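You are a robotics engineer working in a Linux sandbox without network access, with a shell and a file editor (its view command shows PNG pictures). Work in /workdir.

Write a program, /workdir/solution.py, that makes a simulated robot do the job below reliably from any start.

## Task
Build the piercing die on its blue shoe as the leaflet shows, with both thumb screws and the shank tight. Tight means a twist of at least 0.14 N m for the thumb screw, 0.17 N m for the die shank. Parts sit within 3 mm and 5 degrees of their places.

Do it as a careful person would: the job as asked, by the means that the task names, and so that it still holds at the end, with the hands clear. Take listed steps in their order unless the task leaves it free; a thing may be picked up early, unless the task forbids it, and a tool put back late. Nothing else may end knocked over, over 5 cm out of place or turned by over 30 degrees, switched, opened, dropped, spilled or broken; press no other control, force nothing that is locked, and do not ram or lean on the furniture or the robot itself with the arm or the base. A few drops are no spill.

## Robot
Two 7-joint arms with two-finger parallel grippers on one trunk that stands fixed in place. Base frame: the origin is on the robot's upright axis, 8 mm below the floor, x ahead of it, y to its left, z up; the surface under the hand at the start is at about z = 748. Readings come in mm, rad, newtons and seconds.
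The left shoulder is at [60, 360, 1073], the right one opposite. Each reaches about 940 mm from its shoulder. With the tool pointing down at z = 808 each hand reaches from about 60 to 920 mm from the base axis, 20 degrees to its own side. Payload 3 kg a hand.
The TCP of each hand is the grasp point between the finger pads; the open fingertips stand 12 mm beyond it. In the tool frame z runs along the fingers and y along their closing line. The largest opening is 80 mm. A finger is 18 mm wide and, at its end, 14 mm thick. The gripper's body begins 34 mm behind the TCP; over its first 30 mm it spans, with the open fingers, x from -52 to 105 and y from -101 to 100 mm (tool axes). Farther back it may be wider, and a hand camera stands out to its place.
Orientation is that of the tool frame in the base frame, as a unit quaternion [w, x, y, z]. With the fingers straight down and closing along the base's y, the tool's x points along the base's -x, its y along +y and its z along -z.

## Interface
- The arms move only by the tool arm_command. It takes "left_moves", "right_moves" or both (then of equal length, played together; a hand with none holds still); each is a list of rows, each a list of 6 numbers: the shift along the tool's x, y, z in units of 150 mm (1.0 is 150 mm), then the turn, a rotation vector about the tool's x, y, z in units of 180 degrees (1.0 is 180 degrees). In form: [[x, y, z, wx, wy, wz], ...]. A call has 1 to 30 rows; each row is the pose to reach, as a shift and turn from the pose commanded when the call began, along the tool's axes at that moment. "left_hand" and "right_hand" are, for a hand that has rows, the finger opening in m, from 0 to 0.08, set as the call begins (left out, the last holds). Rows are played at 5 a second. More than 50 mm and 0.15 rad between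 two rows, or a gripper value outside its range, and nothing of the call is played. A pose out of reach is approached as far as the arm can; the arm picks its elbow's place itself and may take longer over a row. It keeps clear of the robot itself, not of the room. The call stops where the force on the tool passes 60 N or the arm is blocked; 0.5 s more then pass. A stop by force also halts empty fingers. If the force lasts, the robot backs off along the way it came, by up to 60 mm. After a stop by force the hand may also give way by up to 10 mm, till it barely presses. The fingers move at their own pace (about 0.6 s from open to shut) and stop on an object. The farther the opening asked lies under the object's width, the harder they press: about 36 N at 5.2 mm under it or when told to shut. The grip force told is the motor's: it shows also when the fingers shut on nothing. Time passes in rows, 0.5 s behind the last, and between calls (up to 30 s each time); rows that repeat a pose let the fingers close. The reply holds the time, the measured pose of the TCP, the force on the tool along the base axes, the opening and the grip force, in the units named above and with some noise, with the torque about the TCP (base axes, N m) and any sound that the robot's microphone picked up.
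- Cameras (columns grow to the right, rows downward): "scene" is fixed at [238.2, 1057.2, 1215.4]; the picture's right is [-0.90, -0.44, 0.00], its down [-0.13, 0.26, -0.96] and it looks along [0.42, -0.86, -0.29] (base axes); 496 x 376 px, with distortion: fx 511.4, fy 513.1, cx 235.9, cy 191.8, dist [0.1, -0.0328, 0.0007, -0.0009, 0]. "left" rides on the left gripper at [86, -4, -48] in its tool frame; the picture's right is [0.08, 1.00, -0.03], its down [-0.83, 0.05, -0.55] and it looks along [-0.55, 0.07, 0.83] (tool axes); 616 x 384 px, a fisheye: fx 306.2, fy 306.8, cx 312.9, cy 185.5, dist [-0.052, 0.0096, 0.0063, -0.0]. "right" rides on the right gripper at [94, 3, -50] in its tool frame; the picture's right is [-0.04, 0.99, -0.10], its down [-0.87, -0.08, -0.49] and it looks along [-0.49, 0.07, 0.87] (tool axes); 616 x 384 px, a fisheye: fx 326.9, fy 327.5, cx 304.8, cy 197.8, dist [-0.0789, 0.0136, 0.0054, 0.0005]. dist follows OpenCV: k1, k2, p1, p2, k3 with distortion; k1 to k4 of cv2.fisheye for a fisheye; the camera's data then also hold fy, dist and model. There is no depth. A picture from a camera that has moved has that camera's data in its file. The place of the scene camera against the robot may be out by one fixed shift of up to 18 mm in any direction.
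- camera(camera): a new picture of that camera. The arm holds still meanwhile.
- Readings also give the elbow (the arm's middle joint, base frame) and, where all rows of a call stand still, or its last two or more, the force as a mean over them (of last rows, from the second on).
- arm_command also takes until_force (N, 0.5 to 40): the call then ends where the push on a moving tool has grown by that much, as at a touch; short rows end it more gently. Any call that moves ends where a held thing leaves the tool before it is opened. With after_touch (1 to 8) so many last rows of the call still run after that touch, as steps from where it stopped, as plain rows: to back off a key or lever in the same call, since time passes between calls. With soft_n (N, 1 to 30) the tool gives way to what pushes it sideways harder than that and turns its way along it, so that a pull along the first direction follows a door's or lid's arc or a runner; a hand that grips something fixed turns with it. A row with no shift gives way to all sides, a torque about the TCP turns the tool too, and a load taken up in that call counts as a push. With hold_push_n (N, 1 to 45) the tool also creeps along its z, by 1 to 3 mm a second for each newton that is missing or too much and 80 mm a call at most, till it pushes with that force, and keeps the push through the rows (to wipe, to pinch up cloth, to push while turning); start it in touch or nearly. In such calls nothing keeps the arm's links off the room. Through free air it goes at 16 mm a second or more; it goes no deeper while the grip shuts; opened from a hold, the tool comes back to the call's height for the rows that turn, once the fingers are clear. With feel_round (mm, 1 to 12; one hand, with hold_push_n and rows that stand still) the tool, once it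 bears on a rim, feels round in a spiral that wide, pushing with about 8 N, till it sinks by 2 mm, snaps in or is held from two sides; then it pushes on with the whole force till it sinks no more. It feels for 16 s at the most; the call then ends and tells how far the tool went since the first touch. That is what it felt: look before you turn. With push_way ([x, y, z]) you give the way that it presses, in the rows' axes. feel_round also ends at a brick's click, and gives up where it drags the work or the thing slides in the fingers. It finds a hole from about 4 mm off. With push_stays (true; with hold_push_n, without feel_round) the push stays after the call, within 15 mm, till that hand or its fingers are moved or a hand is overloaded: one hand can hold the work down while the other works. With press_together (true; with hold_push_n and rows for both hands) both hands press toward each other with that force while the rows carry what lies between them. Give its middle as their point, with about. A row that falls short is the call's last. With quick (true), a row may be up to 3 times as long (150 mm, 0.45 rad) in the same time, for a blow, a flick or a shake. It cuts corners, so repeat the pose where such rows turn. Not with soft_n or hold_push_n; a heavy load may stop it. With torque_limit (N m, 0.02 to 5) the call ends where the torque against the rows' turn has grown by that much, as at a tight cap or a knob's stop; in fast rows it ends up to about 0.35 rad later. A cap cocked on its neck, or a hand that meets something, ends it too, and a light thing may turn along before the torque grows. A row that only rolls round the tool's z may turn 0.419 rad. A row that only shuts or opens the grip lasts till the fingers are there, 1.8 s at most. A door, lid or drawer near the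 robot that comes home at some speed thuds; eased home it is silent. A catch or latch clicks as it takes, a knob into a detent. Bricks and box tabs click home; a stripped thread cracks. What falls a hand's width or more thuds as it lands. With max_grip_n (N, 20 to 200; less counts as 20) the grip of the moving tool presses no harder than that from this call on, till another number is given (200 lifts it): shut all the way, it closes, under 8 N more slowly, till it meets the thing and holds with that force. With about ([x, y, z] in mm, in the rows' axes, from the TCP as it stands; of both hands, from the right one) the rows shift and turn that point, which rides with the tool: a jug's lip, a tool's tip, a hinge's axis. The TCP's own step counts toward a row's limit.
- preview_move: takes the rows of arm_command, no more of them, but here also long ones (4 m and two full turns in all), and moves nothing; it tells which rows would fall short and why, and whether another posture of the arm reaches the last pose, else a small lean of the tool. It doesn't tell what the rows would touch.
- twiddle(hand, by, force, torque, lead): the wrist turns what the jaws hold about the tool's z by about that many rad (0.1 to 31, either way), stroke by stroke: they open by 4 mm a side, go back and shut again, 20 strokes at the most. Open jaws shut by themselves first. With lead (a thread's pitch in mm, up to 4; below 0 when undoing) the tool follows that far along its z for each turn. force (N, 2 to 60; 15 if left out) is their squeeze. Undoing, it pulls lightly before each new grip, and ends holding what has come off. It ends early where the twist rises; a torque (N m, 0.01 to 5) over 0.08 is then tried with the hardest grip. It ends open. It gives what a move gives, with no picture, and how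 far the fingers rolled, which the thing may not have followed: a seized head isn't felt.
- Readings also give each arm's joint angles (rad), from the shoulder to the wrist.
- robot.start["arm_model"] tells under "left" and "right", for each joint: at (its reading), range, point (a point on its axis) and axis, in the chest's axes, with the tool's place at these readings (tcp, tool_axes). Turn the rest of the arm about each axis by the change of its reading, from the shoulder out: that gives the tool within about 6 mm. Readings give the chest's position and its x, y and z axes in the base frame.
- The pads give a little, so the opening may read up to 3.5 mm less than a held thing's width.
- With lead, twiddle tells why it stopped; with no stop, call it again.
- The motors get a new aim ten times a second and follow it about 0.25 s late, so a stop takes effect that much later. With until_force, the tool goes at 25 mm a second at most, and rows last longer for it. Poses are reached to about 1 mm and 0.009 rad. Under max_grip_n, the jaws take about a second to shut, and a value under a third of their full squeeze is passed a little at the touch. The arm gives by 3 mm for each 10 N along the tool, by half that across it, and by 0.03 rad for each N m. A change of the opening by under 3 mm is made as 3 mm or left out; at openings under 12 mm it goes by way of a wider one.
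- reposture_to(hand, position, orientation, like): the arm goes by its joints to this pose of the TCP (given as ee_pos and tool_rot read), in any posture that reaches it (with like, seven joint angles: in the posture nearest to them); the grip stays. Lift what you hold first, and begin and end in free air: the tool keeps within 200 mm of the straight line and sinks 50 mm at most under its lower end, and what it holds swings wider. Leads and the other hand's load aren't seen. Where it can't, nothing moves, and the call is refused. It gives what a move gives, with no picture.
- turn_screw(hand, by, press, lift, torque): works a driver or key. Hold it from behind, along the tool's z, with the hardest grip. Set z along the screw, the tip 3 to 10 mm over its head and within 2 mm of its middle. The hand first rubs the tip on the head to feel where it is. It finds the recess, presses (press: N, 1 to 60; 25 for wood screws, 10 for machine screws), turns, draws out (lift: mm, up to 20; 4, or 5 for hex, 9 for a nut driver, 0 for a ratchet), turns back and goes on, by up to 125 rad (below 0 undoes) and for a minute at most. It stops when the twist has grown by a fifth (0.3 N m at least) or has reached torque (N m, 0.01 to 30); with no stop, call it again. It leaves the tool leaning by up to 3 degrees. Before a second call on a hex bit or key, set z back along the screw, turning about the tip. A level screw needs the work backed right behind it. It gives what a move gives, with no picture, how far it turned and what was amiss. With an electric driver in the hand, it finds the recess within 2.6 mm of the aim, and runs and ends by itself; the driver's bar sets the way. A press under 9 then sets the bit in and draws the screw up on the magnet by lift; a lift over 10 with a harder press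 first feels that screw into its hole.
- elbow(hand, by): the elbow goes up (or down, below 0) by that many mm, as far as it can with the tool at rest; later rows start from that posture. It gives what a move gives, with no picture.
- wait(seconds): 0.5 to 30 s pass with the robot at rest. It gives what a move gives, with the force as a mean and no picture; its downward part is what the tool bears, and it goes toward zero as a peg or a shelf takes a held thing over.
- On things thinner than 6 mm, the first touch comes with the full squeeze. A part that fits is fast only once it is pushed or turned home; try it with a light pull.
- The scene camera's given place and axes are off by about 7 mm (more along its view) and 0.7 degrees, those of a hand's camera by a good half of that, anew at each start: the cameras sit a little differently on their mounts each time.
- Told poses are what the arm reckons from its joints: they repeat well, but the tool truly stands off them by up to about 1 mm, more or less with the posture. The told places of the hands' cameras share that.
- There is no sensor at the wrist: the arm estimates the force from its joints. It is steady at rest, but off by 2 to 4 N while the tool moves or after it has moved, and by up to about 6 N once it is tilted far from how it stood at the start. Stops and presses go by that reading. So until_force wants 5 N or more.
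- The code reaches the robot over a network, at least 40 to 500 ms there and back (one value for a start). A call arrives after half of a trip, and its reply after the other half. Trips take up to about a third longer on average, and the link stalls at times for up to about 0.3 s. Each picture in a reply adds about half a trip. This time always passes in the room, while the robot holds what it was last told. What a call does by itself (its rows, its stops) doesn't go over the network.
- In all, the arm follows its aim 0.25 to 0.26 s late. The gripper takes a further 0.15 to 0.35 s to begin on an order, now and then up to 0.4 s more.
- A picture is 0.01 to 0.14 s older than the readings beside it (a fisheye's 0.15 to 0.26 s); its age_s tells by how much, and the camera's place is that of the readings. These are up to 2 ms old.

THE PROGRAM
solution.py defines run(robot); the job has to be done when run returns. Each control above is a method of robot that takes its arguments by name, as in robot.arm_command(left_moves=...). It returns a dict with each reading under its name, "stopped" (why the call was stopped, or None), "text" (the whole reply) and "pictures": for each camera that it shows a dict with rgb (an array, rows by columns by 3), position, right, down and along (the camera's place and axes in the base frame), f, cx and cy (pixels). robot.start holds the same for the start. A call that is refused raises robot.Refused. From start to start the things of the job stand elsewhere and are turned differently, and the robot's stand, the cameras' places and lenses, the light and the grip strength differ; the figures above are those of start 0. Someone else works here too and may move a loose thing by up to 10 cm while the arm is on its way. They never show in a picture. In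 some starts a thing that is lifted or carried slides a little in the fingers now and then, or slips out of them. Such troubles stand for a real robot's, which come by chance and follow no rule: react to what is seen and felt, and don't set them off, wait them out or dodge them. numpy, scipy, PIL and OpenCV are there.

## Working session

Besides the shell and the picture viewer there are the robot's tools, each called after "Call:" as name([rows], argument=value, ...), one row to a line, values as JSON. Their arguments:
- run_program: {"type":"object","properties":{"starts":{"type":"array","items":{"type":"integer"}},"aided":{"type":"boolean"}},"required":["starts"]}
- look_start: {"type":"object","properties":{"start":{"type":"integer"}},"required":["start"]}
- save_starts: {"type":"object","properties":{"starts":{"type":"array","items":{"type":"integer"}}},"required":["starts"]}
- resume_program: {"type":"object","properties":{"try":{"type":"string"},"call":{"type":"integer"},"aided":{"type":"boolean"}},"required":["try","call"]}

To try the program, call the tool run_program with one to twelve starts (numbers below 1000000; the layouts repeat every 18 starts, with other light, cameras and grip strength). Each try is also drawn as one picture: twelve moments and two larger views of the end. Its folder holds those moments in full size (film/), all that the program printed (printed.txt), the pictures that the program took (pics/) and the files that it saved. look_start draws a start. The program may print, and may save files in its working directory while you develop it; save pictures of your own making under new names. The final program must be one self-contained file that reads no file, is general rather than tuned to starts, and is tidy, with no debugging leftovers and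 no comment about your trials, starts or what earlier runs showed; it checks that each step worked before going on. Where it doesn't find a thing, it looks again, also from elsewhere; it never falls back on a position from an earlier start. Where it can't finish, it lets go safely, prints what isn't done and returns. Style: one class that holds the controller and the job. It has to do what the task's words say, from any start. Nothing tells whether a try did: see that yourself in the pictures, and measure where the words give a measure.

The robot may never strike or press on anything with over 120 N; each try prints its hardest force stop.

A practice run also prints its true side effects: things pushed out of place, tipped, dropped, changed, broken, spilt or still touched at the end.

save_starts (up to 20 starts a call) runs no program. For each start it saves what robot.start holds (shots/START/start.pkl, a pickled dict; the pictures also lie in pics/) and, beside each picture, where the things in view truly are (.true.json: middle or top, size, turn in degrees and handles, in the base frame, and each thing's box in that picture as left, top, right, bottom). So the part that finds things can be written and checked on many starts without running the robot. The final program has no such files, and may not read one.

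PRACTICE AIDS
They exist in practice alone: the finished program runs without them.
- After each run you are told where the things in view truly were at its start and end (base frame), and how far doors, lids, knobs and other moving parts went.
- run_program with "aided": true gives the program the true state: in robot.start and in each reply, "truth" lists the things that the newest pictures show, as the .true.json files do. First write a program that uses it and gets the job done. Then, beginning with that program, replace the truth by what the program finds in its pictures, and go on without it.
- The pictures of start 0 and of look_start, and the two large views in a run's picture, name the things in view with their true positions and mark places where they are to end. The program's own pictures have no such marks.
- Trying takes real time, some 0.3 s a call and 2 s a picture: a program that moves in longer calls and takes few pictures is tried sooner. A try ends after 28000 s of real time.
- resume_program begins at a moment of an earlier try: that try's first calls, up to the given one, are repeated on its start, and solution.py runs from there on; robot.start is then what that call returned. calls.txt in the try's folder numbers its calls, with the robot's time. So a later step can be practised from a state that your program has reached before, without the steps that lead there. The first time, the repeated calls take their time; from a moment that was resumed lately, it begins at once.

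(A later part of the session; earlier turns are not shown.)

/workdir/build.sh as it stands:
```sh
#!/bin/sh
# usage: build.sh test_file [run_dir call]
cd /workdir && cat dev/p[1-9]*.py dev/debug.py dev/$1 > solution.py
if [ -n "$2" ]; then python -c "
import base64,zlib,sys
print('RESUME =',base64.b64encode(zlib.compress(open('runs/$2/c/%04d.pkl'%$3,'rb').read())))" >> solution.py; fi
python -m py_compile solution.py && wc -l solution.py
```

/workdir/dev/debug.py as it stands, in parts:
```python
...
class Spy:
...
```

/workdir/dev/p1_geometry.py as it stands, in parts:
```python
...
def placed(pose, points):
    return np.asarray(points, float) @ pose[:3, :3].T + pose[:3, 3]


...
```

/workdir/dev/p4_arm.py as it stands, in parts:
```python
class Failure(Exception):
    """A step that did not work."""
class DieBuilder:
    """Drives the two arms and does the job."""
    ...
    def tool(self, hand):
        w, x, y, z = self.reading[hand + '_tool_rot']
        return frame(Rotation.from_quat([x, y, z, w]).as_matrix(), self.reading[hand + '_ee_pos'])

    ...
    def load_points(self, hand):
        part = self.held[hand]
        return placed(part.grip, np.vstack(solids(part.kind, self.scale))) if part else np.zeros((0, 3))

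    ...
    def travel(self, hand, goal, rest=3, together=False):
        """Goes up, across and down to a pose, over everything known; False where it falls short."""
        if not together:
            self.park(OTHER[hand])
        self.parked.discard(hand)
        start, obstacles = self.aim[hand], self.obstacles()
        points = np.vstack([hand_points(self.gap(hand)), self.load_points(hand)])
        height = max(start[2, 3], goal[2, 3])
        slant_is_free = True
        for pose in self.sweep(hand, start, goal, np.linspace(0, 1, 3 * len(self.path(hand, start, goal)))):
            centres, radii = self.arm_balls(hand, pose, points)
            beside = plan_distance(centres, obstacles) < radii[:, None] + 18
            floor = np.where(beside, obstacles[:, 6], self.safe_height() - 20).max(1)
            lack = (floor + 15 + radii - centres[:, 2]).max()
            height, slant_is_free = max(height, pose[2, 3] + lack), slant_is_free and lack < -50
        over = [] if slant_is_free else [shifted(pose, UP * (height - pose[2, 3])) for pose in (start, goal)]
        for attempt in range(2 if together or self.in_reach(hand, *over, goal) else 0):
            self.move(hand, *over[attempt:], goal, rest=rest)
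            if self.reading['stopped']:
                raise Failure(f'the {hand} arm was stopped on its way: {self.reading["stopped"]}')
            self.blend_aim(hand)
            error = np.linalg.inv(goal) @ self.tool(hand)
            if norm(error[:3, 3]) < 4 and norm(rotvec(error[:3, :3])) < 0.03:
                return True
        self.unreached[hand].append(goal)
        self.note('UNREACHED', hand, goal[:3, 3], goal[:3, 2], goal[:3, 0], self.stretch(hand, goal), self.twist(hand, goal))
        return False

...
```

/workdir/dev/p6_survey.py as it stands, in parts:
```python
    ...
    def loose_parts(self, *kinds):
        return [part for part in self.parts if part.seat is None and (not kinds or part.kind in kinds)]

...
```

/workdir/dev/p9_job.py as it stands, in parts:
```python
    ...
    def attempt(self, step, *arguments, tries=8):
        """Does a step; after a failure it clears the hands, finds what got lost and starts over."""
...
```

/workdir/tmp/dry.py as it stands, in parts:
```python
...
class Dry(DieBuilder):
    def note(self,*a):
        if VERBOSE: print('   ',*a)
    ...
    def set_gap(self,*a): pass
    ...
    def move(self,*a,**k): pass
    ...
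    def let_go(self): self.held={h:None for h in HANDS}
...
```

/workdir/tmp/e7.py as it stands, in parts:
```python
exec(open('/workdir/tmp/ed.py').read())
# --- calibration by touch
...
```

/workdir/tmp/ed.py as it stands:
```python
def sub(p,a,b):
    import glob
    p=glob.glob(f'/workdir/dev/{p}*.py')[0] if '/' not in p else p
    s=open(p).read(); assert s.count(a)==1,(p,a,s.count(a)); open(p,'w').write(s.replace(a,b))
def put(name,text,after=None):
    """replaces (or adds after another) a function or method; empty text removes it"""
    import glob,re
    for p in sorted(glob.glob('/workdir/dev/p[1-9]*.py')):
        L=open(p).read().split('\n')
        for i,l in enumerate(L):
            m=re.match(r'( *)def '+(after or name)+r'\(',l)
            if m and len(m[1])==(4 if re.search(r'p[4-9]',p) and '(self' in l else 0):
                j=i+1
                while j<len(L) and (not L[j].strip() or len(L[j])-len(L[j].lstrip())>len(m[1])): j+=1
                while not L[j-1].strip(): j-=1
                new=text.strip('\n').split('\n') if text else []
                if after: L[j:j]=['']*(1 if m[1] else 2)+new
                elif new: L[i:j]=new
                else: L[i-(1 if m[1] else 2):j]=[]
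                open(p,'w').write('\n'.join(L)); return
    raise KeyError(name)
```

```bash
cd /workdir; python - <<'E'
exec(open('/workdir/tmp/ed.py').read())
sub('p4',"            self.move(hand, *over[attempt:], goal, rest=rest)\n","            self.move(hand, *over[attempt:], goal, step=25 if self.held[hand] else 45, rest=rest)\n")
E
cat > dev/t_slip.py <<'E'
LAST = 99
_rng = np.random.default_rng()
_play, _pick = DieBuilder.play, DieBuilder.pick
P = {'post': 0.6, 'die plate': 0.5, 'punch': 0.5, 'dowel': 0.45}
def pick2(self, part, goal, plan):
    self.slip = int(_rng.integers(4, 26)) if not getattr(part, 'slipped', 0) and _rng.random() < P.get(part.kind, 0.4) else None
    _pick(self, part, goal, plan)
def play2(self, hand, poses, **options):
    part = self.held[hand]
    if part is not None and not options and getattr(self, 'slip', None) is not None:
        k = self.slip; self.slip -= len(poses)
        if self.slip < 0:
            self.slip = None; part.slipped = 1
            if k: _play(self, hand, poses[:k])
            _play(self, hand, poses[k:k + 4], **{hand + '_hand': (part.width + 8) / 1000})
            self.note('INJECT', part.kind, self.tool(hand)[:3, 3], placed(self.tool(hand), self.load_points(hand))[:, 2].min() - self.level)
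            self.set_gap(hand, 0); self.set_gap(hand, 0)
    return _play(self, hand, poses, **options)
DieBuilder.play, DieBuilder.pick = play2, pick2
DieBuilder.tighten = lambda self, seat: None
def run(robot):
    b = DieBuilder(Spy(robot))
    try:
        b.attempt(b.survey, tries=2); b.checkpoint('survey'); home = b.shoe.pose
        def guarded(step, *a):
            try:
                b.attempt(step, *a, tries=4); return True
            except (Failure, robot.Refused) as f:
                b.note('GIVEUP', f)
                with suppress(Failure): b.let_go()
                b.parts = [p for p in b.parts if p.pose is not None]
        guarded(b.bring_shoe_near) or guarded(b.bring_shoe_near)
        for seat in b.seats:
            if any(s.part is None and (s.kind == seat.base or (s.kind, seat.kind) in (('post', 'spring'), ('spring', 'punch plate'))) for s in b.seats) or not b.loose_parts(seat.kind): continue
            b.checkpoint(seat.kind); guarded(b.complete, seat)
        _shove = DieBuilder.shove
        def shove(self, slab, axis, way, turn, by):
            if axis == 0 and by is slab and b.seats[-2].part: raise Failure('x')
            return _shove(self, slab, axis, way, turn, by)
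        DieBuilder.shove = shove
        guarded(b.drag, b.shoe, home, 22, False)
    except Exception:
        b.note(traceback.format_exc())
    import resource; b.note('MEM', resource.getrusage(0).ru_maxrss // 1000)
E
./build.sh t_slip.py; df -h /workdir | tail -1; du -sh runs
```

```text
1998 solution.py
/dev/vda        252G  4.2G   78G   6% /
2.7G	runs
```

Call:
run_program(starts=[199,200,202,203,204,206,207,209], aided=true)

```text
start 199: the program ran to its end; ended at 2501 s after 1700 calls; force stops 0; side effects: none; picture: runs/022_start199/film.png
truly, at the start (base frame, mm): dowel pin middle [693.0, 12.0, 753.0], turned 164.0 degrees; guide post middle [747.0, 32.0, 789.0], turned 11.0 degrees; dowel pin middle [681.0, -30.0, 753.0], turned -98.0 degrees; guide post middle [733.0, -17.0, 789.0], turned 0.0 degrees; die plate middle [850.0, -179.0, 738.0], turned 147.0 degrees; die button middle [628.0, 136.0, 738.0], turned 67.0 degrees; die button middle [634.0, -167.0, 738.0], turned -4.0 degrees; stripper plate middle [586.0, -283.0, 735.0], turned 47.0 degrees; lift spring middle [671.0, -387.0, 760.0], turned -88.0 degrees; lift spring middle [822.0, -297.0, 760.0], turned -89.0 degrees; punch plate middle [791.0, -408.0, 737.0], turned 61.0 degrees; headed punch middle [705.0, 54.0, 755.0], turned -94.0 degrees; headed punch middle [668.0, -72.0, 755.0], turned 7.0 degrees; top plate middle [586.0, -547.0, 736.0], turned -127.0 degrees; stop pin middle [602.0, 120.0, 748.0], turned 174.0 degrees; thumb screw middle [501.0, -271.0, 740.0], turned 48.0 degrees
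truly, at the end (base frame, mm): dowel pin middle [700.0, -217.0, 760.0], turned 153.0 degrees; guide post middle [714.0, -187.0, 789.0], turned 34.0 degrees; dowel pin middle [681.0, -36.0, 771.0], turned -99.0 degrees; guide post middle [718.0, -299.0, 789.0], turned 3.0 degrees; die plate middle [829.0, -183.0, 738.0], turned 148.0 degrees; die button middle [628.0, 136.0, 738.0], turned 67.0 degrees; die button middle [544.0, -165.0, 738.0], turned -4.0 degrees; stripper plate middle [586.0, -283.0, 735.0], turned 47.0 degrees; lift spring middle [714.0, -187.0, 782.0], turned -66.0 degrees; lift spring middle [831.0, -334.0, 751.0], turned -161.0 degrees; punch plate middle [791.0, -408.0, 737.0], turned 61.0 degrees; headed punch middle [705.0, 54.0, 755.0], turned -94.0 degrees; headed punch middle [668.0, -72.0, 755.0], turned 7.0 degrees; top plate middle [586.0, -547.0, 736.0], turned -127.0 degrees; stop pin middle [752.0, -242.0, 759.0], turned 136.0 degrees; thumb screw middle [501.0, -271.0, 740.0], turned 48.0 degrees

start 200: the program ran to its end; ended at 2062 s after 1314 calls; force stops 2, the hardest at 60 N; side effects: none; picture: runs/022_start200/film.png
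truly, at the start (base frame, mm): dowel pin middle [637.0, 388.0, 765.0], turned -166.0 degrees; guide post middle [685.0, 384.0, 802.0], turned 88.0 degrees; dowel pin middle [643.0, 344.0, 765.0], turned -133.0 degrees; guide post middle [692.0, 333.0, 802.0], turned 129.0 degrees; die plate middle [635.0, 105.0, 750.0], turned -150.0 degrees; die button middle [566.0, 37.0, 750.0], turned -37.0 degrees; die button middle [844.0, 113.0, 750.0], turned -160.0 degrees; stripper plate middle [631.0, -174.0, 748.0], turned 27.0 degrees; lift spring middle [775.0, -229.0, 772.0], turned 148.0 degrees; lift spring middle [730.0, -302.0, 772.0], turned -172.0 degrees; punch plate middle [847.0, -113.0, 749.0], turned 109.0 degrees; headed punch middle [648.0, 300.0, 768.0], turned -102.0 degrees; headed punch middle [654.0, 256.0, 768.0], turned 123.0 degrees; top plate middle [735.0, -119.0, 748.0], turned 117.0 degrees; stop pin middle [847.0, 255.0, 760.0], turned -57.0 degrees; thumb screw middle [609.0, 173.0, 753.0], turned -167.0 degrees
truly, at the end (base frame, mm): dowel pin middle [739.0, 104.0, 773.0], turned 156.0 degrees; guide post middle [547.0, 149.0, 750.0], turned -43.0 degrees; dowel pin middle [778.0, 56.0, 773.0], turned 110.0 degrees; guide post middle [677.0, 244.0, 820.0], turned 119.0 degrees; die plate middle [758.0, 80.0, 772.0], turned -80.0 degrees; die button middle [756.0, 88.0, 772.0], turned -31.0 degrees; die button middle [760.0, 71.0, 783.0], turned 173.0 degrees; stripper plate middle [651.0, -194.0, 748.0], turned -180.0 degrees; lift spring middle [775.0, -229.0, 772.0], turned 148.0 degrees; lift spring middle [730.0, -302.0, 772.0], turned -172.0 degrees; punch plate middle [847.0, -113.0, 749.0], turned 109.0 degrees; headed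 punch middle [648.0, 300.0, 768.0], turned -102.0 degrees; headed punch middle [654.0, 256.0, 768.0], turned 123.0 degrees; top plate middle [735.0, -119.0, 748.0], turned 117.0 degrees; stop pin middle [795.0, 87.0, 772.0], turned -37.0 degrees; thumb screw middle [609.0, 199.0, 750.0], turned 81.0 degrees

start 202: the program ran to its end; ended at 1324 s after 864 calls; force stops 0; side effects: pd shoe was pushed out of place; picture: runs/022_start202/film.png
truly, at the start (base frame, mm): dowel pin middle [780.0, 324.0, 770.0], turned -110.0 degrees; guide post middle [811.0, 375.0, 807.0], turned -100.0 degrees; dowel pin middle [798.0, 283.0, 770.0], turned 33.0 degrees; guide post middle [831.0, 327.0, 807.0], turned 104.0 degrees; die plate middle [874.0, -353.0, 754.0], turned 55.0 degrees; die button middle [656.0, -121.0, 754.0], turned 134.0 degrees; die button middle [679.0, 274.0, 754.0], turned 0.0 degrees; stripper plate middle [669.0, -426.0, 752.0], turned -112.0 degrees; lift spring middle [757.0, 123.0, 777.0], turned -87.0 degrees; lift spring middle [717.0, -316.0, 777.0], turned -6.0 degrees; punch plate middle [726.0, -159.0, 753.0], turned 98.0 degrees; headed punch middle [763.0, 366.0, 772.0], turned 1.0 degrees; headed punch middle [815.0, 241.0, 772.0], turned -160.0 degrees; top plate middle [862.0, -180.0, 752.0], turned -95.0 degrees; stop pin middle [819.0, -136.0, 765.0], turned 147.0 degrees; thumb screw middle [708.0, 22.0, 757.0], turned 10.0 degrees
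truly, at the end (base frame, mm): dowel pin middle [770.0, 261.0, 773.0], turned -177.0 degrees; guide post middle [831.0, 104.0, 754.0], turned 177.0 degrees; dowel pin middle [797.0, 283.0, 770.0], turned 56.0 degrees; guide post middle [766.0, 38.0, 807.0], turned 78.0 degrees; die plate middle [952.0, -308.0, 754.0], turned 56.0 degrees; die button middle [656.0, -121.0, 754.0], turned 134.0 degrees; die button middle [679.0, 274.0, 754.0], turned 0.0 degrees; stripper plate middle [669.0, -426.0, 752.0], turned -112.0 degrees; lift spring middle [681.0, 451.0, 777.0], turned -54.0 degrees; lift spring middle [729.0, -321.0, 777.0], turned -7.0 degrees; punch plate middle [722.0, -174.0, 753.0], turned 85.0 degrees; headed punch middle [763.0, 366.0, 772.0], turned 1.0 degrees; headed punch middle [815.0, 241.0, 772.0], turned -160.0 degrees; top plate middle [862.0, -180.0, 752.0], turned -95.0 degrees; stop pin middle [801.0, -139.0, 765.0], turned 175.0 degrees; thumb screw middle [632.0, 154.0, 757.0], turned 180.0 degrees

start 203: the program ran to its end; ended at 2459 s after 1366 calls; force stops 3, the hardest at 60 N; side effects: none; picture: runs/022_start203/film.png
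truly, at the start (base frame, mm): dowel pin middle [825.0, 298.0, 764.0], turned -17.0 degrees; guide post middle [870.0, 276.0, 802.0], turned 115.0 degrees; dowel pin middle [802.0, 209.0, 764.0], turned -8.0 degrees; guide post middle [856.0, 224.0, 802.0], turned 176.0 degrees; die plate middle [609.0, -359.0, 748.0], turned 42.0 degrees; die button middle [758.0, 101.0, 748.0], turned -82.0 degrees; die button middle [701.0, 69.0, 748.0], turned -56.0 degrees; stripper plate middle [621.0, -193.0, 745.0], turned -177.0 degrees; lift spring middle [621.0, 28.0, 772.0], turned -170.0 degrees; lift spring middle [692.0, -179.0, 772.0], turned 40.0 degrees; punch plate middle [813.0, -274.0, 747.0], turned 108.0 degrees; headed punch middle [813.0, 253.0, 766.0], turned 170.0 degrees; headed punch middle [790.0, 164.0, 766.0], turned -25.0 degrees; top plate middle [715.0, -41.0, 746.0], turned 91.0 degrees; stop pin middle [625.0, -121.0, 759.0], turned -134.0 degrees; thumb screw middle [675.0, 381.0, 751.0], turned 98.0 degrees
truly, at the end (base frame, mm): dowel pin middle [830.0, 26.0, 772.0], turned -21.0 degrees; guide post middle [811.0, -60.0, 802.0], turned 87.0 degrees; dowel pin middle [801.0, 209.0, 764.0], turned 24.0 degrees; guide post middle [855.0, 49.0, 802.0], turned 159.0 degrees; die plate middle [834.0, -6.0, 772.0], turned 68.0 degrees; die button middle [837.0, 3.0, 772.0], turned -78.0 degrees; die button middle [736.0, 272.0, 747.0], turned -164.0 degrees; stripper plate middle [833.0, -6.0, 785.0], turned 68.0 degrees; lift spring middle [605.0, 43.0, 752.0], turned 101.0 degrees; lift spring middle [856.0, 49.0, 795.0], turned 55.0 degrees; punch plate middle [813.0, -274.0, 747.0], turned 108.0 degrees; headed punch middle [790.0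, 164.0, 766.0], turned -25.0 degrees; top plate middle [695.0, -415.0, 746.0], turned 45.0 degrees; stop pin middle [869.0, -20.0, 771.0], turned -112.0 degrees; thumb screw middle [859.0, 15.0, 787.0], turned 97.0 degrees; thumb screw middle [808.0, -26.0, 787.0], turned -63.0 degrees

start 204: the program ran to its end; ended at 2146 s after 1250 calls; force stops 0; side effects: none; picture: runs/022_start204/film.png
truly, at the start (base frame, mm): dowel pin middle [645.0, 462.0, 769.0], turned 171.0 degrees; guide post middle [694.0, 452.0, 806.0], turned 60.0 degrees; dowel pin middle [646.0, 323.0, 769.0], turned 75.0 degrees; guide post middle [695.0, 398.0, 806.0], turned 93.0 degrees; die plate middle [672.0, 108.0, 752.0], turned 92.0 degrees; die button middle [487.0, 510.0, 752.0], turned 82.0 degrees; die button middle [641.0, -39.0, 752.0], turned 143.0 degrees; stripper plate middle [692.0, -126.0, 750.0], turned 55.0 degrees; lift spring middle [612.0, 49.0, 776.0], turned -26.0 degrees; lift spring middle [521.0, 279.0, 776.0], turned 4.0 degrees; punch plate middle [853.0, -87.0, 751.0], turned -101.0 degrees; headed punch middle [646.0, 369.0, 771.0], turned 76.0 degrees; headed punch middle [645.0, 415.0, 771.0], turned -102.0 degrees; top plate middle [821.0, -249.0, 750.0], turned 14.0 degrees; stop pin middle [565.0, 236.0, 763.0], turned -1.0 degrees; thumb screw middle [830.0, 338.0, 755.0], turned -93.0 degrees
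truly, at the end (base frame, mm): dowel pin middle [777.0, 133.0, 777.0], turned 147.0 degrees; guide post middle [793.0, 164.0, 806.0], turned 30.0 degrees; dowel pin middle [646.0, 323.0, 769.0], turned 79.0 degrees; guide post middle [888.0, 154.0, 752.0], turned -134.0 degrees; die plate middle [792.0, 104.0, 776.0], turned 89.0 degrees; stripper plate middle [795.0, 105.0, 789.0], turned 93.0 degrees; lift spring middle [612.0, 49.0, 776.0], turned -26.0 degrees; lift spring middle [521.0, 279.0, 776.0], turned 4.0 degrees; punch plate middle [853.0, -87.0, 751.0], turned -101.0 degrees; headed punch middle [646.0, 370.0, 771.0], turned 76.0 degrees; headed punch middle [645.0, 416.0, 771.0], turned -102.0 degrees; top plate middle [821.0, -249.0, 750.0], turned 14.0 degrees; stop pin middle [830.0, 105.0, 775.0], turned -121.0 degrees; thumb screw middle [808.0, 133.0, 791.0], turned -165.0 degrees; thumb screw middle [757.0, 95.0, 776.0], turned -165.0 degrees; die shank middle [523.0, 410.0, 757.0], turned -72.0 degrees

start 206: the program ran to its end; ended at 3105 s after 2138 calls; force stops 3, the hardest at 257 N; side effects: none; picture: runs/022_start206/film.png
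truly, at the start (base frame, mm): dowel pin middle [764.0, 272.0, 765.0], turned -94.0 degrees; guide post middle [800.0, 407.0, 804.0], turned 4.0 degrees; dowel pin middle [749.0, 412.0, 765.0], turned -104.0 degrees; guide post middle [806.0, 353.0, 804.0], turned 159.0 degrees; die plate middle [699.0, -208.0, 749.0], turned 123.0 degrees; die button middle [548.0, 77.0, 749.0], turned 46.0 degrees; die button middle [743.0, -89.0, 749.0], turned -144.0 degrees; stripper plate middle [602.0, -356.0, 746.0], turned 95.0 degrees; lift spring middle [825.0, -101.0, 773.0], turned 85.0 degrees; lift spring middle [559.0, 282.0, 773.0], turned 78.0 degrees; punch plate middle [623.0, -27.0, 748.0], turned 97.0 degrees; headed punch middle [754.0, 365.0, 768.0], turned -161.0 degrees; headed punch middle [759.0, 318.0, 768.0], turned 151.0 degrees; top plate middle [875.0, -194.0, 747.0], turned 160.0 degrees; stop pin middle [596.0, 130.0, 760.0], turned 3.0 degrees; thumb screw middle [672.0, 116.0, 752.0], turned 30.0 degrees
truly, at the end (base frame, mm): dowel pin middle [809.0, 72.0, 774.0], turned 48.0 degrees; guide post middle [778.0, 55.0, 804.0], turned -44.0 degrees; dowel pin middle [722.0, 162.0, 745.0], turned -8.0 degrees; guide post middle [898.0, 17.0, 760.0], turned 16.0 degrees; die plate middle [810.0, 105.0, 773.0], turned 58.0 degrees; stripper plate middle [815.0, 105.0, 786.0], turned 50.0 degrees; lift spring middle [779.0, 55.0, 797.0], turned 91.0 degrees; lift spring middle [845.0, 43.0, 774.0], turned 70.0 degrees; punch plate middle [850.0, -26.0, 764.0], turned 60.0 degrees; headed punch middle [754.0, 365.0, 768.0], turned -161.0 degrees; headed punch middle [759.0, 318.0, 768.0], turned 151.0 degrees; top plate middle [875.0, -194.0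, 747.0], turned 160.0 degrees; stop pin middle [843.0, 84.0, 772.0], turned 45.0 degrees; thumb screw middle [672.0, 116.0, 752.0], turned 30.0 degrees; thumb screw middle [604.0, 229.0, 752.0], turned -87.0 degrees; die shank middle [620.0, 404.0, 753.0], turned -159.0 degrees

start 207: the program ran to its end; ended at 1318 s after 796 calls; force stops 1, the hardest at 60 N; side effects: none; picture: runs/022_start207/film.png
truly, at the start (base frame, mm): dowel pin middle [719.0, 310.0, 766.0], turned -101.0 degrees; guide post middle [768.0, 309.0, 804.0], turned -111.0 degrees; dowel pin middle [727.0, 265.0, 766.0], turned -97.0 degrees; guide post middle [778.0, 256.0, 804.0], turned -13.0 degrees; die plate middle [567.0, -59.0, 750.0], turned 72.0 degrees; die button middle [874.0, -37.0, 750.0], turned 53.0 degrees; die button middle [656.0, 24.0, 750.0], turned 2.0 degrees; stripper plate middle [636.0, -417.0, 748.0], turned -158.0 degrees; lift spring middle [584.0, -238.0, 773.0], turned -119.0 degrees; lift spring middle [683.0, -73.0, 773.0], turned -51.0 degrees; punch plate middle [679.0, -205.0, 749.0], turned 86.0 degrees; headed punch middle [735.0, 220.0, 768.0], turned -93.0 degrees; headed punch middle [743.0, 175.0, 768.0], turned -65.0 degrees; top plate middle [839.0, -347.0, 748.0], turned -149.0 degrees; stop pin middle [672.0, 365.0, 761.0], turned -94.0 degrees; thumb screw middle [611.0, 321.0, 753.0], turned -99.0 degrees
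truly, at the end (base frame, mm): dowel pin middle [800.0, 2.0, 774.0], turned -130.0 degrees; guide post middle [759.0, 277.0, 823.0], turned -115.0 degrees; dowel pin middle [775.0, 61.0, 774.0], turned -115.0 degrees; guide post middle [793.0, 90.0, 804.0], turned -66.0 degrees; die plate middle [787.0, 31.0, 773.0], turned 84.0 degrees; die button middle [771.0, -212.0, 750.0], turned -60.0 degrees; die button middle [788.0, 41.0, 773.0], turned -93.0 degrees; stripper plate middle [787.0, 32.0, 787.0], turned -96.0 degrees; lift spring middle [584.0, -238.0, 773.0], turned -119.0 degrees; lift spring middle [786.0, -166.0, 773.0], turned -61.0 degrees; punch plate middle [678.0, -205.0, 749.0], turned 86.0 degrees; headed punch middle [735.0, 220.0, 768.0], turned -93.0 degrees; headed punch middle [743.0, 175.0, 768.0], turned -65.0 degrees; top plate middle [839.0, -347.0, 748.0], turned -149.0 degrees; stop pin middle [825.0, 28.0, 772.0], turned -61.0 degrees; thumb screw middle [806.0, 58.0, 788.0], turned 162.0 degrees

start 209: the program ran to its end; ended at 1840 s after 1289 calls; force stops 0; side effects: none; picture: runs/022_start209/film.png
truly, at the start (base frame, mm): dowel pin middle [778.0, 356.0, 767.0], turned 84.0 degrees; guide post middle [827.0, 349.0, 804.0], turned -34.0 degrees; dowel pin middle [782.0, 266.0, 767.0], turned 122.0 degrees; guide post middle [829.0, 296.0, 804.0], turned -77.0 degrees; die plate middle [671.0, 33.0, 751.0], turned -7.0 degrees; die button middle [707.0, -100.0, 751.0], turned -177.0 degrees; die button middle [869.0, -103.0, 751.0], turned 170.0 degrees; stripper plate middle [645.0, -374.0, 749.0], turned 114.0 degrees; lift spring middle [656.0, 110.0, 774.0], turned 156.0 degrees;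 lift spring middle [579.0, -194.0, 774.0], turned 168.0 degrees; punch plate middle [839.0, -249.0, 750.0], turned -161.0 degrees; headed punch middle [783.0, 221.0, 770.0], turned -52.0 degrees; headed punch middle [780.0, 311.0, 770.0], turned -163.0 degrees; top plate middle [687.0, -217.0, 749.0], turned -107.0 degrees; stop pin middle [644.0, 233.0, 762.0], turned -20.0 degrees; thumb screw middle [762.0, 126.0, 754.0], turned -175.0 degrees
truly, at the end (base frame, mm): guide post middle [826.0, 349.0, 804.0], turned -30.0 degrees; dowel pin middle [820.0, 6.0, 775.0], turned 125.0 degrees; guide post middle [849.0, 22.0, 804.0], turned -103.0 degrees; die plate middle [817.0, -26.0, 774.0], turned 56.0 degrees; die button middle [812.0, -34.0, 785.0], turned -166.0 degrees; stripper plate middle [818.0, -26.0, 795.0], turned 56.0 degrees; lift spring middle [656.0, 110.0, 774.0], turned 156.0 degrees; lift spring middle [579.0, -194.0, 774.0], turned 168.0 degrees; punch plate middle [839.0, -249.0, 750.0], turned -161.0 degrees; headed punch middle [783.0, 221.0, 770.0], turned -52.0 degrees; headed punch middle [779.0, 311.0, 770.0], turned -163.0 degrees; top plate middle [687.0, -217.0, 749.0], turned -107.0 degrees; stop pin middle [848.0, -46.0, 773.0], turned 2.0 degrees; thumb screw middle [570.0, 70.0, 754.0], turned 159.0 degrees; die shank middle [606.0, -119.0, 756.0], turned -45.0 degrees; die shoe middle [817.0, -26.0, 755.0], turned -123.0 degrees
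```

```bash
cd /workdir; ls runs | tail -12; for d in runs/022_*; do echo == $d; grep -E "INJECT|GIVEUP|MEM" $d/printed.txt | cut -c1-200; done
```

```text
021_start192
021_start193
021_start195
021_start197
022_start199
022_start200
022_start202
022_start203
022_start204
022_start206
022_start207
022_start209
== runs/022_start199
== runs/022_start200
== runs/022_start202
== runs/022_start203
== runs/022_start204
== runs/022_start206
== runs/022_start207
== runs/022_start209
```

```bash
cd /workdir; wc -l dev/*.py; cat dev/t_slip.py; cat dev/debug.py
```

```text
    32 dev/base.py
    38 dev/ctl.py
    56 dev/debug.py
    92 dev/lib.py
   184 dev/p1_geometry.py
   213 dev/p2_vision.py
   269 dev/p3_fit.py
   306 dev/p4_arm.py
    69 dev/p5_look.py
   236 dev/p6_survey.py
   148 dev/p7_grip.py
   232 dev/p8_room.py
   241 dev/p9_job.py
    18 dev/sheet.py
    31 dev/t_close.py
     7 dev/t_job.py
    44 dev/t_slip.py
    17 dev/t_survey.py
    32 dev/t_tw.py
  2265 total
LAST = 99
_rng = np.random.default_rng()
_play, _pick = DieBuilder.play, DieBuilder.pick
P = {'post': 0.6, 'die plate': 0.5, 'punch': 0.5, 'dowel': 0.45}
def pick2(self, part, goal, plan):
    self.slip = int(_rng.integers(4, 26)) if not getattr(part, 'slipped', 0) and _rng.random() < P.get(part.kind, 0.4) else None
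    _pick(self, part, goal, plan)
def play2(self, hand, poses, **options):
    part = self.held[hand]
    if part is not None and not options and getattr(self, 'slip', None) is not None:
        k = self.slip; self.slip -= len(poses)
        if self.slip < 0:
            self.slip = None; part.slipped = 1
            if k: _play(self, hand, poses[:k])
            _play(self, hand, poses[k:k + 4], **{hand + '_hand': (part.width + 8) / 1000})
            self.note('INJECT', part.kind, self.tool(hand)[:3, 3], placed(self.tool(hand), self.load_points(hand))[:, 2].min() - self.level)
            self.set_gap(hand, 0); self.set_gap(hand, 0)
    return _play(self, hand, poses, **options)
DieBuilder.play, DieBuilder.pick = play2, pick2
DieBuilder.tighten = lambda self, seat: None
def run(robot):
    b = DieBuilder(Spy(robot))
    try:
        b.attempt(b.survey, tries=2); b.checkpoint('survey'); home = b.shoe.pose
        def guarded(step, *a):
            try:
                b.attempt(step, *a, tries=4); return True
            except (Failure, robot.Refused) as f:
                b.note('GIVEUP', f)
                with suppress(Failure): b.let_go()
                b.parts = [p for p in b.parts if p.pose is not None]
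        guarded(b.bring_shoe_near) or guarded(b.bring_shoe_near)
        for seat in b.seats:
            if any(s.part is None and (s.kind == seat.base or (s.kind, seat.kind) in (('post', 'spring'), ('spring', 'punch plate'))) for s in b.seats) or not b.loose_parts(seat.kind): continue
            b.checkpoint(seat.kind); guarded(b.complete, seat)
        _shove = DieBuilder.shove
        def shove(self, slab, axis, way, turn, by):
            if axis == 0 and by is slab and b.seats[-2].part: raise Failure('x')
            return _shove(self, slab, axis, way, turn, by)
        DieBuilder.shove = shove
        guarded(b.drag, b.shoe, home, 22, False)
    except Exception:
        b.note(traceback.format_exc())
    import resource; b.note('MEM', resource.getrusage(0).ru_maxrss // 1000)

# ======== debug harness (not in the final file)
import pickle, time, traceback
np.set_printoptions(precision=2, suppress=True, linewidth=200)
_LOG = open('log.txt', 'w'); _T0 = time.time()
def _fmt(a):
    if isinstance(a, (float, np.floating)): return f'{a:.3f}'
    return str(a)
def _note(self, *a):
    print(f'[{self.robot.n} t{self.reading["time"]:.0f} r{time.time()-_T0:.0f}]', *map(_fmt, a), file=_LOG, flush=True)
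DieBuilder.note = _note
class Spy:
    def __init__(s, robot):
        s.r = robot; s.start = robot.start; s.Refused = robot.Refused; s.n = 0; s.truth = robot.start.get('truth')
        s.f = open('trace.txt', 'w')
    def __getattr__(s, name):
        def call(**kw):
            r = getattr(s.r, name)(**kw); s.n += 1
            if 'truth' in r: s.truth = r['truth']
            if isinstance(s.truth, dict): s.truth = s.truth.get('things')
            h = kw.get('hand') or ('left' if 'left_moves' in kw else 'right')
            o = {k: (len(v) if k.endswith('moves') else v) for k, v in kw.items()}
            extra = [l for l in r['text'].split('\n') if l.split(':')[0] not in s.start and 'joints allow' not in l and 'mean force' not in l and 'so far' not in l]
            st = '' if name in ('camera', 'preview_move') else f"t{r['time']} {r[h+'_ee_pos']} F{r[h+'_contact_force']} M{r[h+'_moment']} gap {r[h+'_finger_gap']} {r[h+'_gripper_force']} q7 {r[h+'_joint angles'][6]}"
            print(s.n, name, o, st, ' | '.join(e[:230] for e in extra), file=s.f, flush=True)
            return r
        return call
_picture = DieBuilder.picture
def _pic(self, hand):
    v = _picture(self, hand); v.n = self.robot.n
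    import os; os.makedirs('v', exist_ok=True)
    state = {k: x for k, x in vars(self).items() if k not in ('robot', 'latest')}
    d = {k: x for k, x in vars(v).items() if k not in ('free', 'shades', 'colours')}
    d['rgb'] = cv2.imencode('.png', v.rgb)[1]
    pickle.dump((d, state, self.robot.truth), open(f'v/{v.n:04d}.pkl', 'wb'))
    return v
DieBuilder.picture = _pic

def _checkpoint(self, name):
    import os; os.makedirs('c', exist_ok=True)
    state = {k: x for k, x in vars(self).items() if k not in ('robot', 'latest')}
    pickle.dump((self.robot.n, state), open(f'c/{self.robot.n:04d}.pkl', 'wb'))
    self.note('CHECKPOINT', name)
DieBuilder.checkpoint = _checkpoint
def _restore(robot, blob):
    import base64, zlib
    n, state = pickle.loads(zlib.decompress(base64.b64decode(blob)))
    b = DieBuilder.__new__(DieBuilder); vars(b).update(state)
    b.robot = Spy(robot); b.robot.n = n; b.robot.start = state['reading']; b.latest = {}
    for h in HANDS: b.picture(h)
    return b
RESUME = None
def _spy_on(self, hand, seat):
    self.picture(hand)
    return [(t['name'][:5], t['centre'][:2], round(t['foot_top_z'][1] - seat.part.pose[2, 3], 1), t['yaw']) for t in self.robot.truth or [] if (seat.kind in t['name'] and norm(np.array(t['centre'][:2]) - seat.part.pose[:2, 3]) < 15) or seat.base in t['name']]
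DieBuilder.spy_on = _spy_on
```

```bash
cd /workdir; ls runs/022_start206 | head -20; cat lgr; for d in runs/022_*; do echo == $d; grep -E "INJECT|GIVEUP|MEM" $d/log.txt | cut -c1-200; done
```

```text
c
calls.txt
film
film.png
log.txt
pics
printed.txt
solution.py
trace.txt
v
#!/bin/sh
# lgr run_start from to [exclude] : log lines between two call numbers
awk -v a=$2 -v b=$3 '{n=substr($1,2)+0; if(n>=a&&n<=b) print}' /workdir/runs/$1/log.txt | grep -v " cand \|stage\|UNREACH${4:+\\|$4}" | sed 's/ r[0-9]*\]/]/; s/  */ /g; s/np.float64//g; s/\([0-9]\.[0-9][0-9]\)[0-9]*/\1/g' | cut -c1-${W:-170}
== runs/022_start199
[106 t184 r191] INJECT dowel [685.9 -88.  826.7] 60.792
[424 t642 r601] GIVEUP the fingers did not get the dowel
[752 t1132 r1075] GIVEUP no grip brings the die plate to its seat
[806 t1204 r1142] INJECT post [ 713.  -187.2  874.6] 42.134
[1692 t2492 r2362] GIVEUP the spring is no longer where it was
[1700 t2501 r2369] MEM 260
== runs/022_start200
[161 t272 r262] INJECT dowel [647.3  87.1 819.4] 44.052
[193 t318 r301] INJECT dowel [649.8  88.4 819.6] 44.318
[238 t404 r378] GIVEUP the dowel is no longer where it was
[326 t548 r506] INJECT die plate [591.5 -95.2 792.5] 35.906
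[436 t727 r710] INJECT button [675.1  54.2 822.9] 58.521
[719 t1087 r1018] GIVEUP the button is not found
[848 t1324 r1506] INJECT stripper [669.3  39.1 824.6] 69.227
[995 t1602 r2090] GIVEUP the stripper does not find its seat
[1027 t1656 r2148] INJECT post [654.9 111.8 965.6] 120.453
[1088 t1726 r2215] INJECT post [665.3 174.3 908.7] 63.207
[1269 t1968 r2421] GIVEUP no hand gets at the post
[1277 t1998 r2455] GIVEUP no hand gets at the post
[1314 t2062 r2524] MEM 260
== runs/022_start202
[113 t192 r200] INJECT punch plate [ 716.1 -197.7  794.7] 34.958
[237 t386 r378] INJECT dowel [776.2 227.4 844.4] 63.510
[316 t483 r466] INJECT dowel [752.  223.  843.8] 63.865
[355 t542 r522] GIVEUP the fingers did not get the dowel
[421 t653 r615] GIVEUP the fingers did not get the dowel
[465 t708 r660] GIVEUP the die plate does not slide to its place
[514 t748 r699] INJECT stop pin [ 800.2 -139.7  802.8] 24.797
[642 t982 r945] GIVEUP the stop pin does not find its seat
[674 t1038 r995] INJECT post [690.3  62.8 894.4] 42.203
[734 t1113 r1063] INJECT post [691.4  62.1 895.2] 43.347
[795 t1219 r1181] GIVEUP no hand gets at the post
[862 t1321 r1262] GIVEUP the shoe does not slide to its place
[864 t1324 r1264] MEM 262
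== runs/022_start203
[503 t940 r786] INJECT dowel [777.  150.2 841.5] 67.614
[543 t996 r840] GIVEUP no hand gets at the dowel
[598 t1090 r933] INJECT button [722.3  62.8 840.5] 80.804
[630 t1138 r973] INJECT button [718.3 160.7 826.7] 66.680
[720 t1308 r1197] GIVEUP no hand gets at the button
[747 t1365 r1240] INJECT stop pin [699.9 -52.1 828.8] 54.388
[868 t1587 r1452] INJECT stripper [658.  -83.8 836.5] 78.260
[1037 t1887 r1749] INJECT post [856.5 223.5 886.9] 38.461
[1138 t2054 r1915] INJECT spring [723.   49.1 937.7] 139.358
[1315 t2362 r2217] GIVEUP the spring is no longer where it was
[1366 t2458 r2332] MEM 259
== runs/022_start204
[99 t199 r202] INJECT die plate [590.3 132.9 783.8] 24.921
[164 t302 r289] INJECT dowel [651.9 289.3 829.6] 50.591
[292 t503 r476] GIVEUP no hand gets at the dowel
[368 t627 r589] INJECT button [487.  509.6 799.4] 34.563
[554 t956 r966] INJECT screw [770.2 168.8 829.8] 73.473
[634 t1110 r1164] INJECT screw [652.   72.4 831.2] 68.197
[1039 t1703 r1658] GIVEUP the screw is not found
[1072 t1756 r1701] INJECT post [696.5 224.5 936.2] 82.244
[1207 t2042 r2180] GIVEUP no hand gets at the post
[1250 t2145 r2314] MEM 260
== runs/022_start206
[194 t327 r309] INJECT dowel [735.8 141.6 827.7] 50.498
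[227 t372 r347] INJECT dowel [726.7 165.8 861.2] 84.184
[305 t504 r467] GIVEUP no grip serves the dowel as it lies
[427 t713 r662] INJECT button [720.3  32.4 822.4] 59.922
[818 t1212 r1085] GIVEUP the button is not found
[841 t1242 r1109] INJECT button [743.5 -90.9 798.5] 35.683
[1525 t2202 r2004] GIVEUP the stripper is not found
[1735 t2507 r2439] INJECT punch plate [715.7  24.4 897.4] 141.753
[2081 t3003 r2880] GIVEUP the punch plate is not found
[2138 t3105 r2998] MEM 262
== runs/022_start207
[291 t523 r497] INJECT button [650.4  58.1 828.7] 66.931
[396 t682 r671] GIVEUP there is no place to put the button down
[441 t761 r769] INJECT button [ 677.6 -171.   840.9] 73.075
[474 t805 r810] INJECT stripper [ 666.  -146.   829.5] 71.478
[630 t1050 r1071] INJECT post [738.6 209.4 983.4] 133.917
[690 t1133 r1144] INJECT post [694.8  65.7 894. ] 44.218
[728 t1186 r1201] GIVEUP no hand gets at the post
[736 t1210 r1232] GIVEUP no hand gets at the post
[796 t1318 r1357] MEM 262
== runs/022_start209
[353 t589 r618] INJECT button [708.4  27.7 823.8] 57.528
[675 t989 r992] GIVEUP no grip brings the button to its seat
[735 t1096 r1078] INJECT stop pin [746.   14.3 822.1] 43.312
[898 t1312 r1269] GIVEUP the stop pin is no longer where it was
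[948 t1399 r1483] GIVEUP no hand gets to [715.  37. 808.]
[1053 t1508 r1580] GIVEUP the stripper is not seen in its place
[1157 t1640 r1695] GIVEUP the stripper is not seen in its place
[1211 t1716 r1773] INJECT post [804.7 292.7 980.9] 131.477
[1251 t1770 r1830] GIVEUP no hand gets at the post
[1289 t1840 r1914] MEM 262
```

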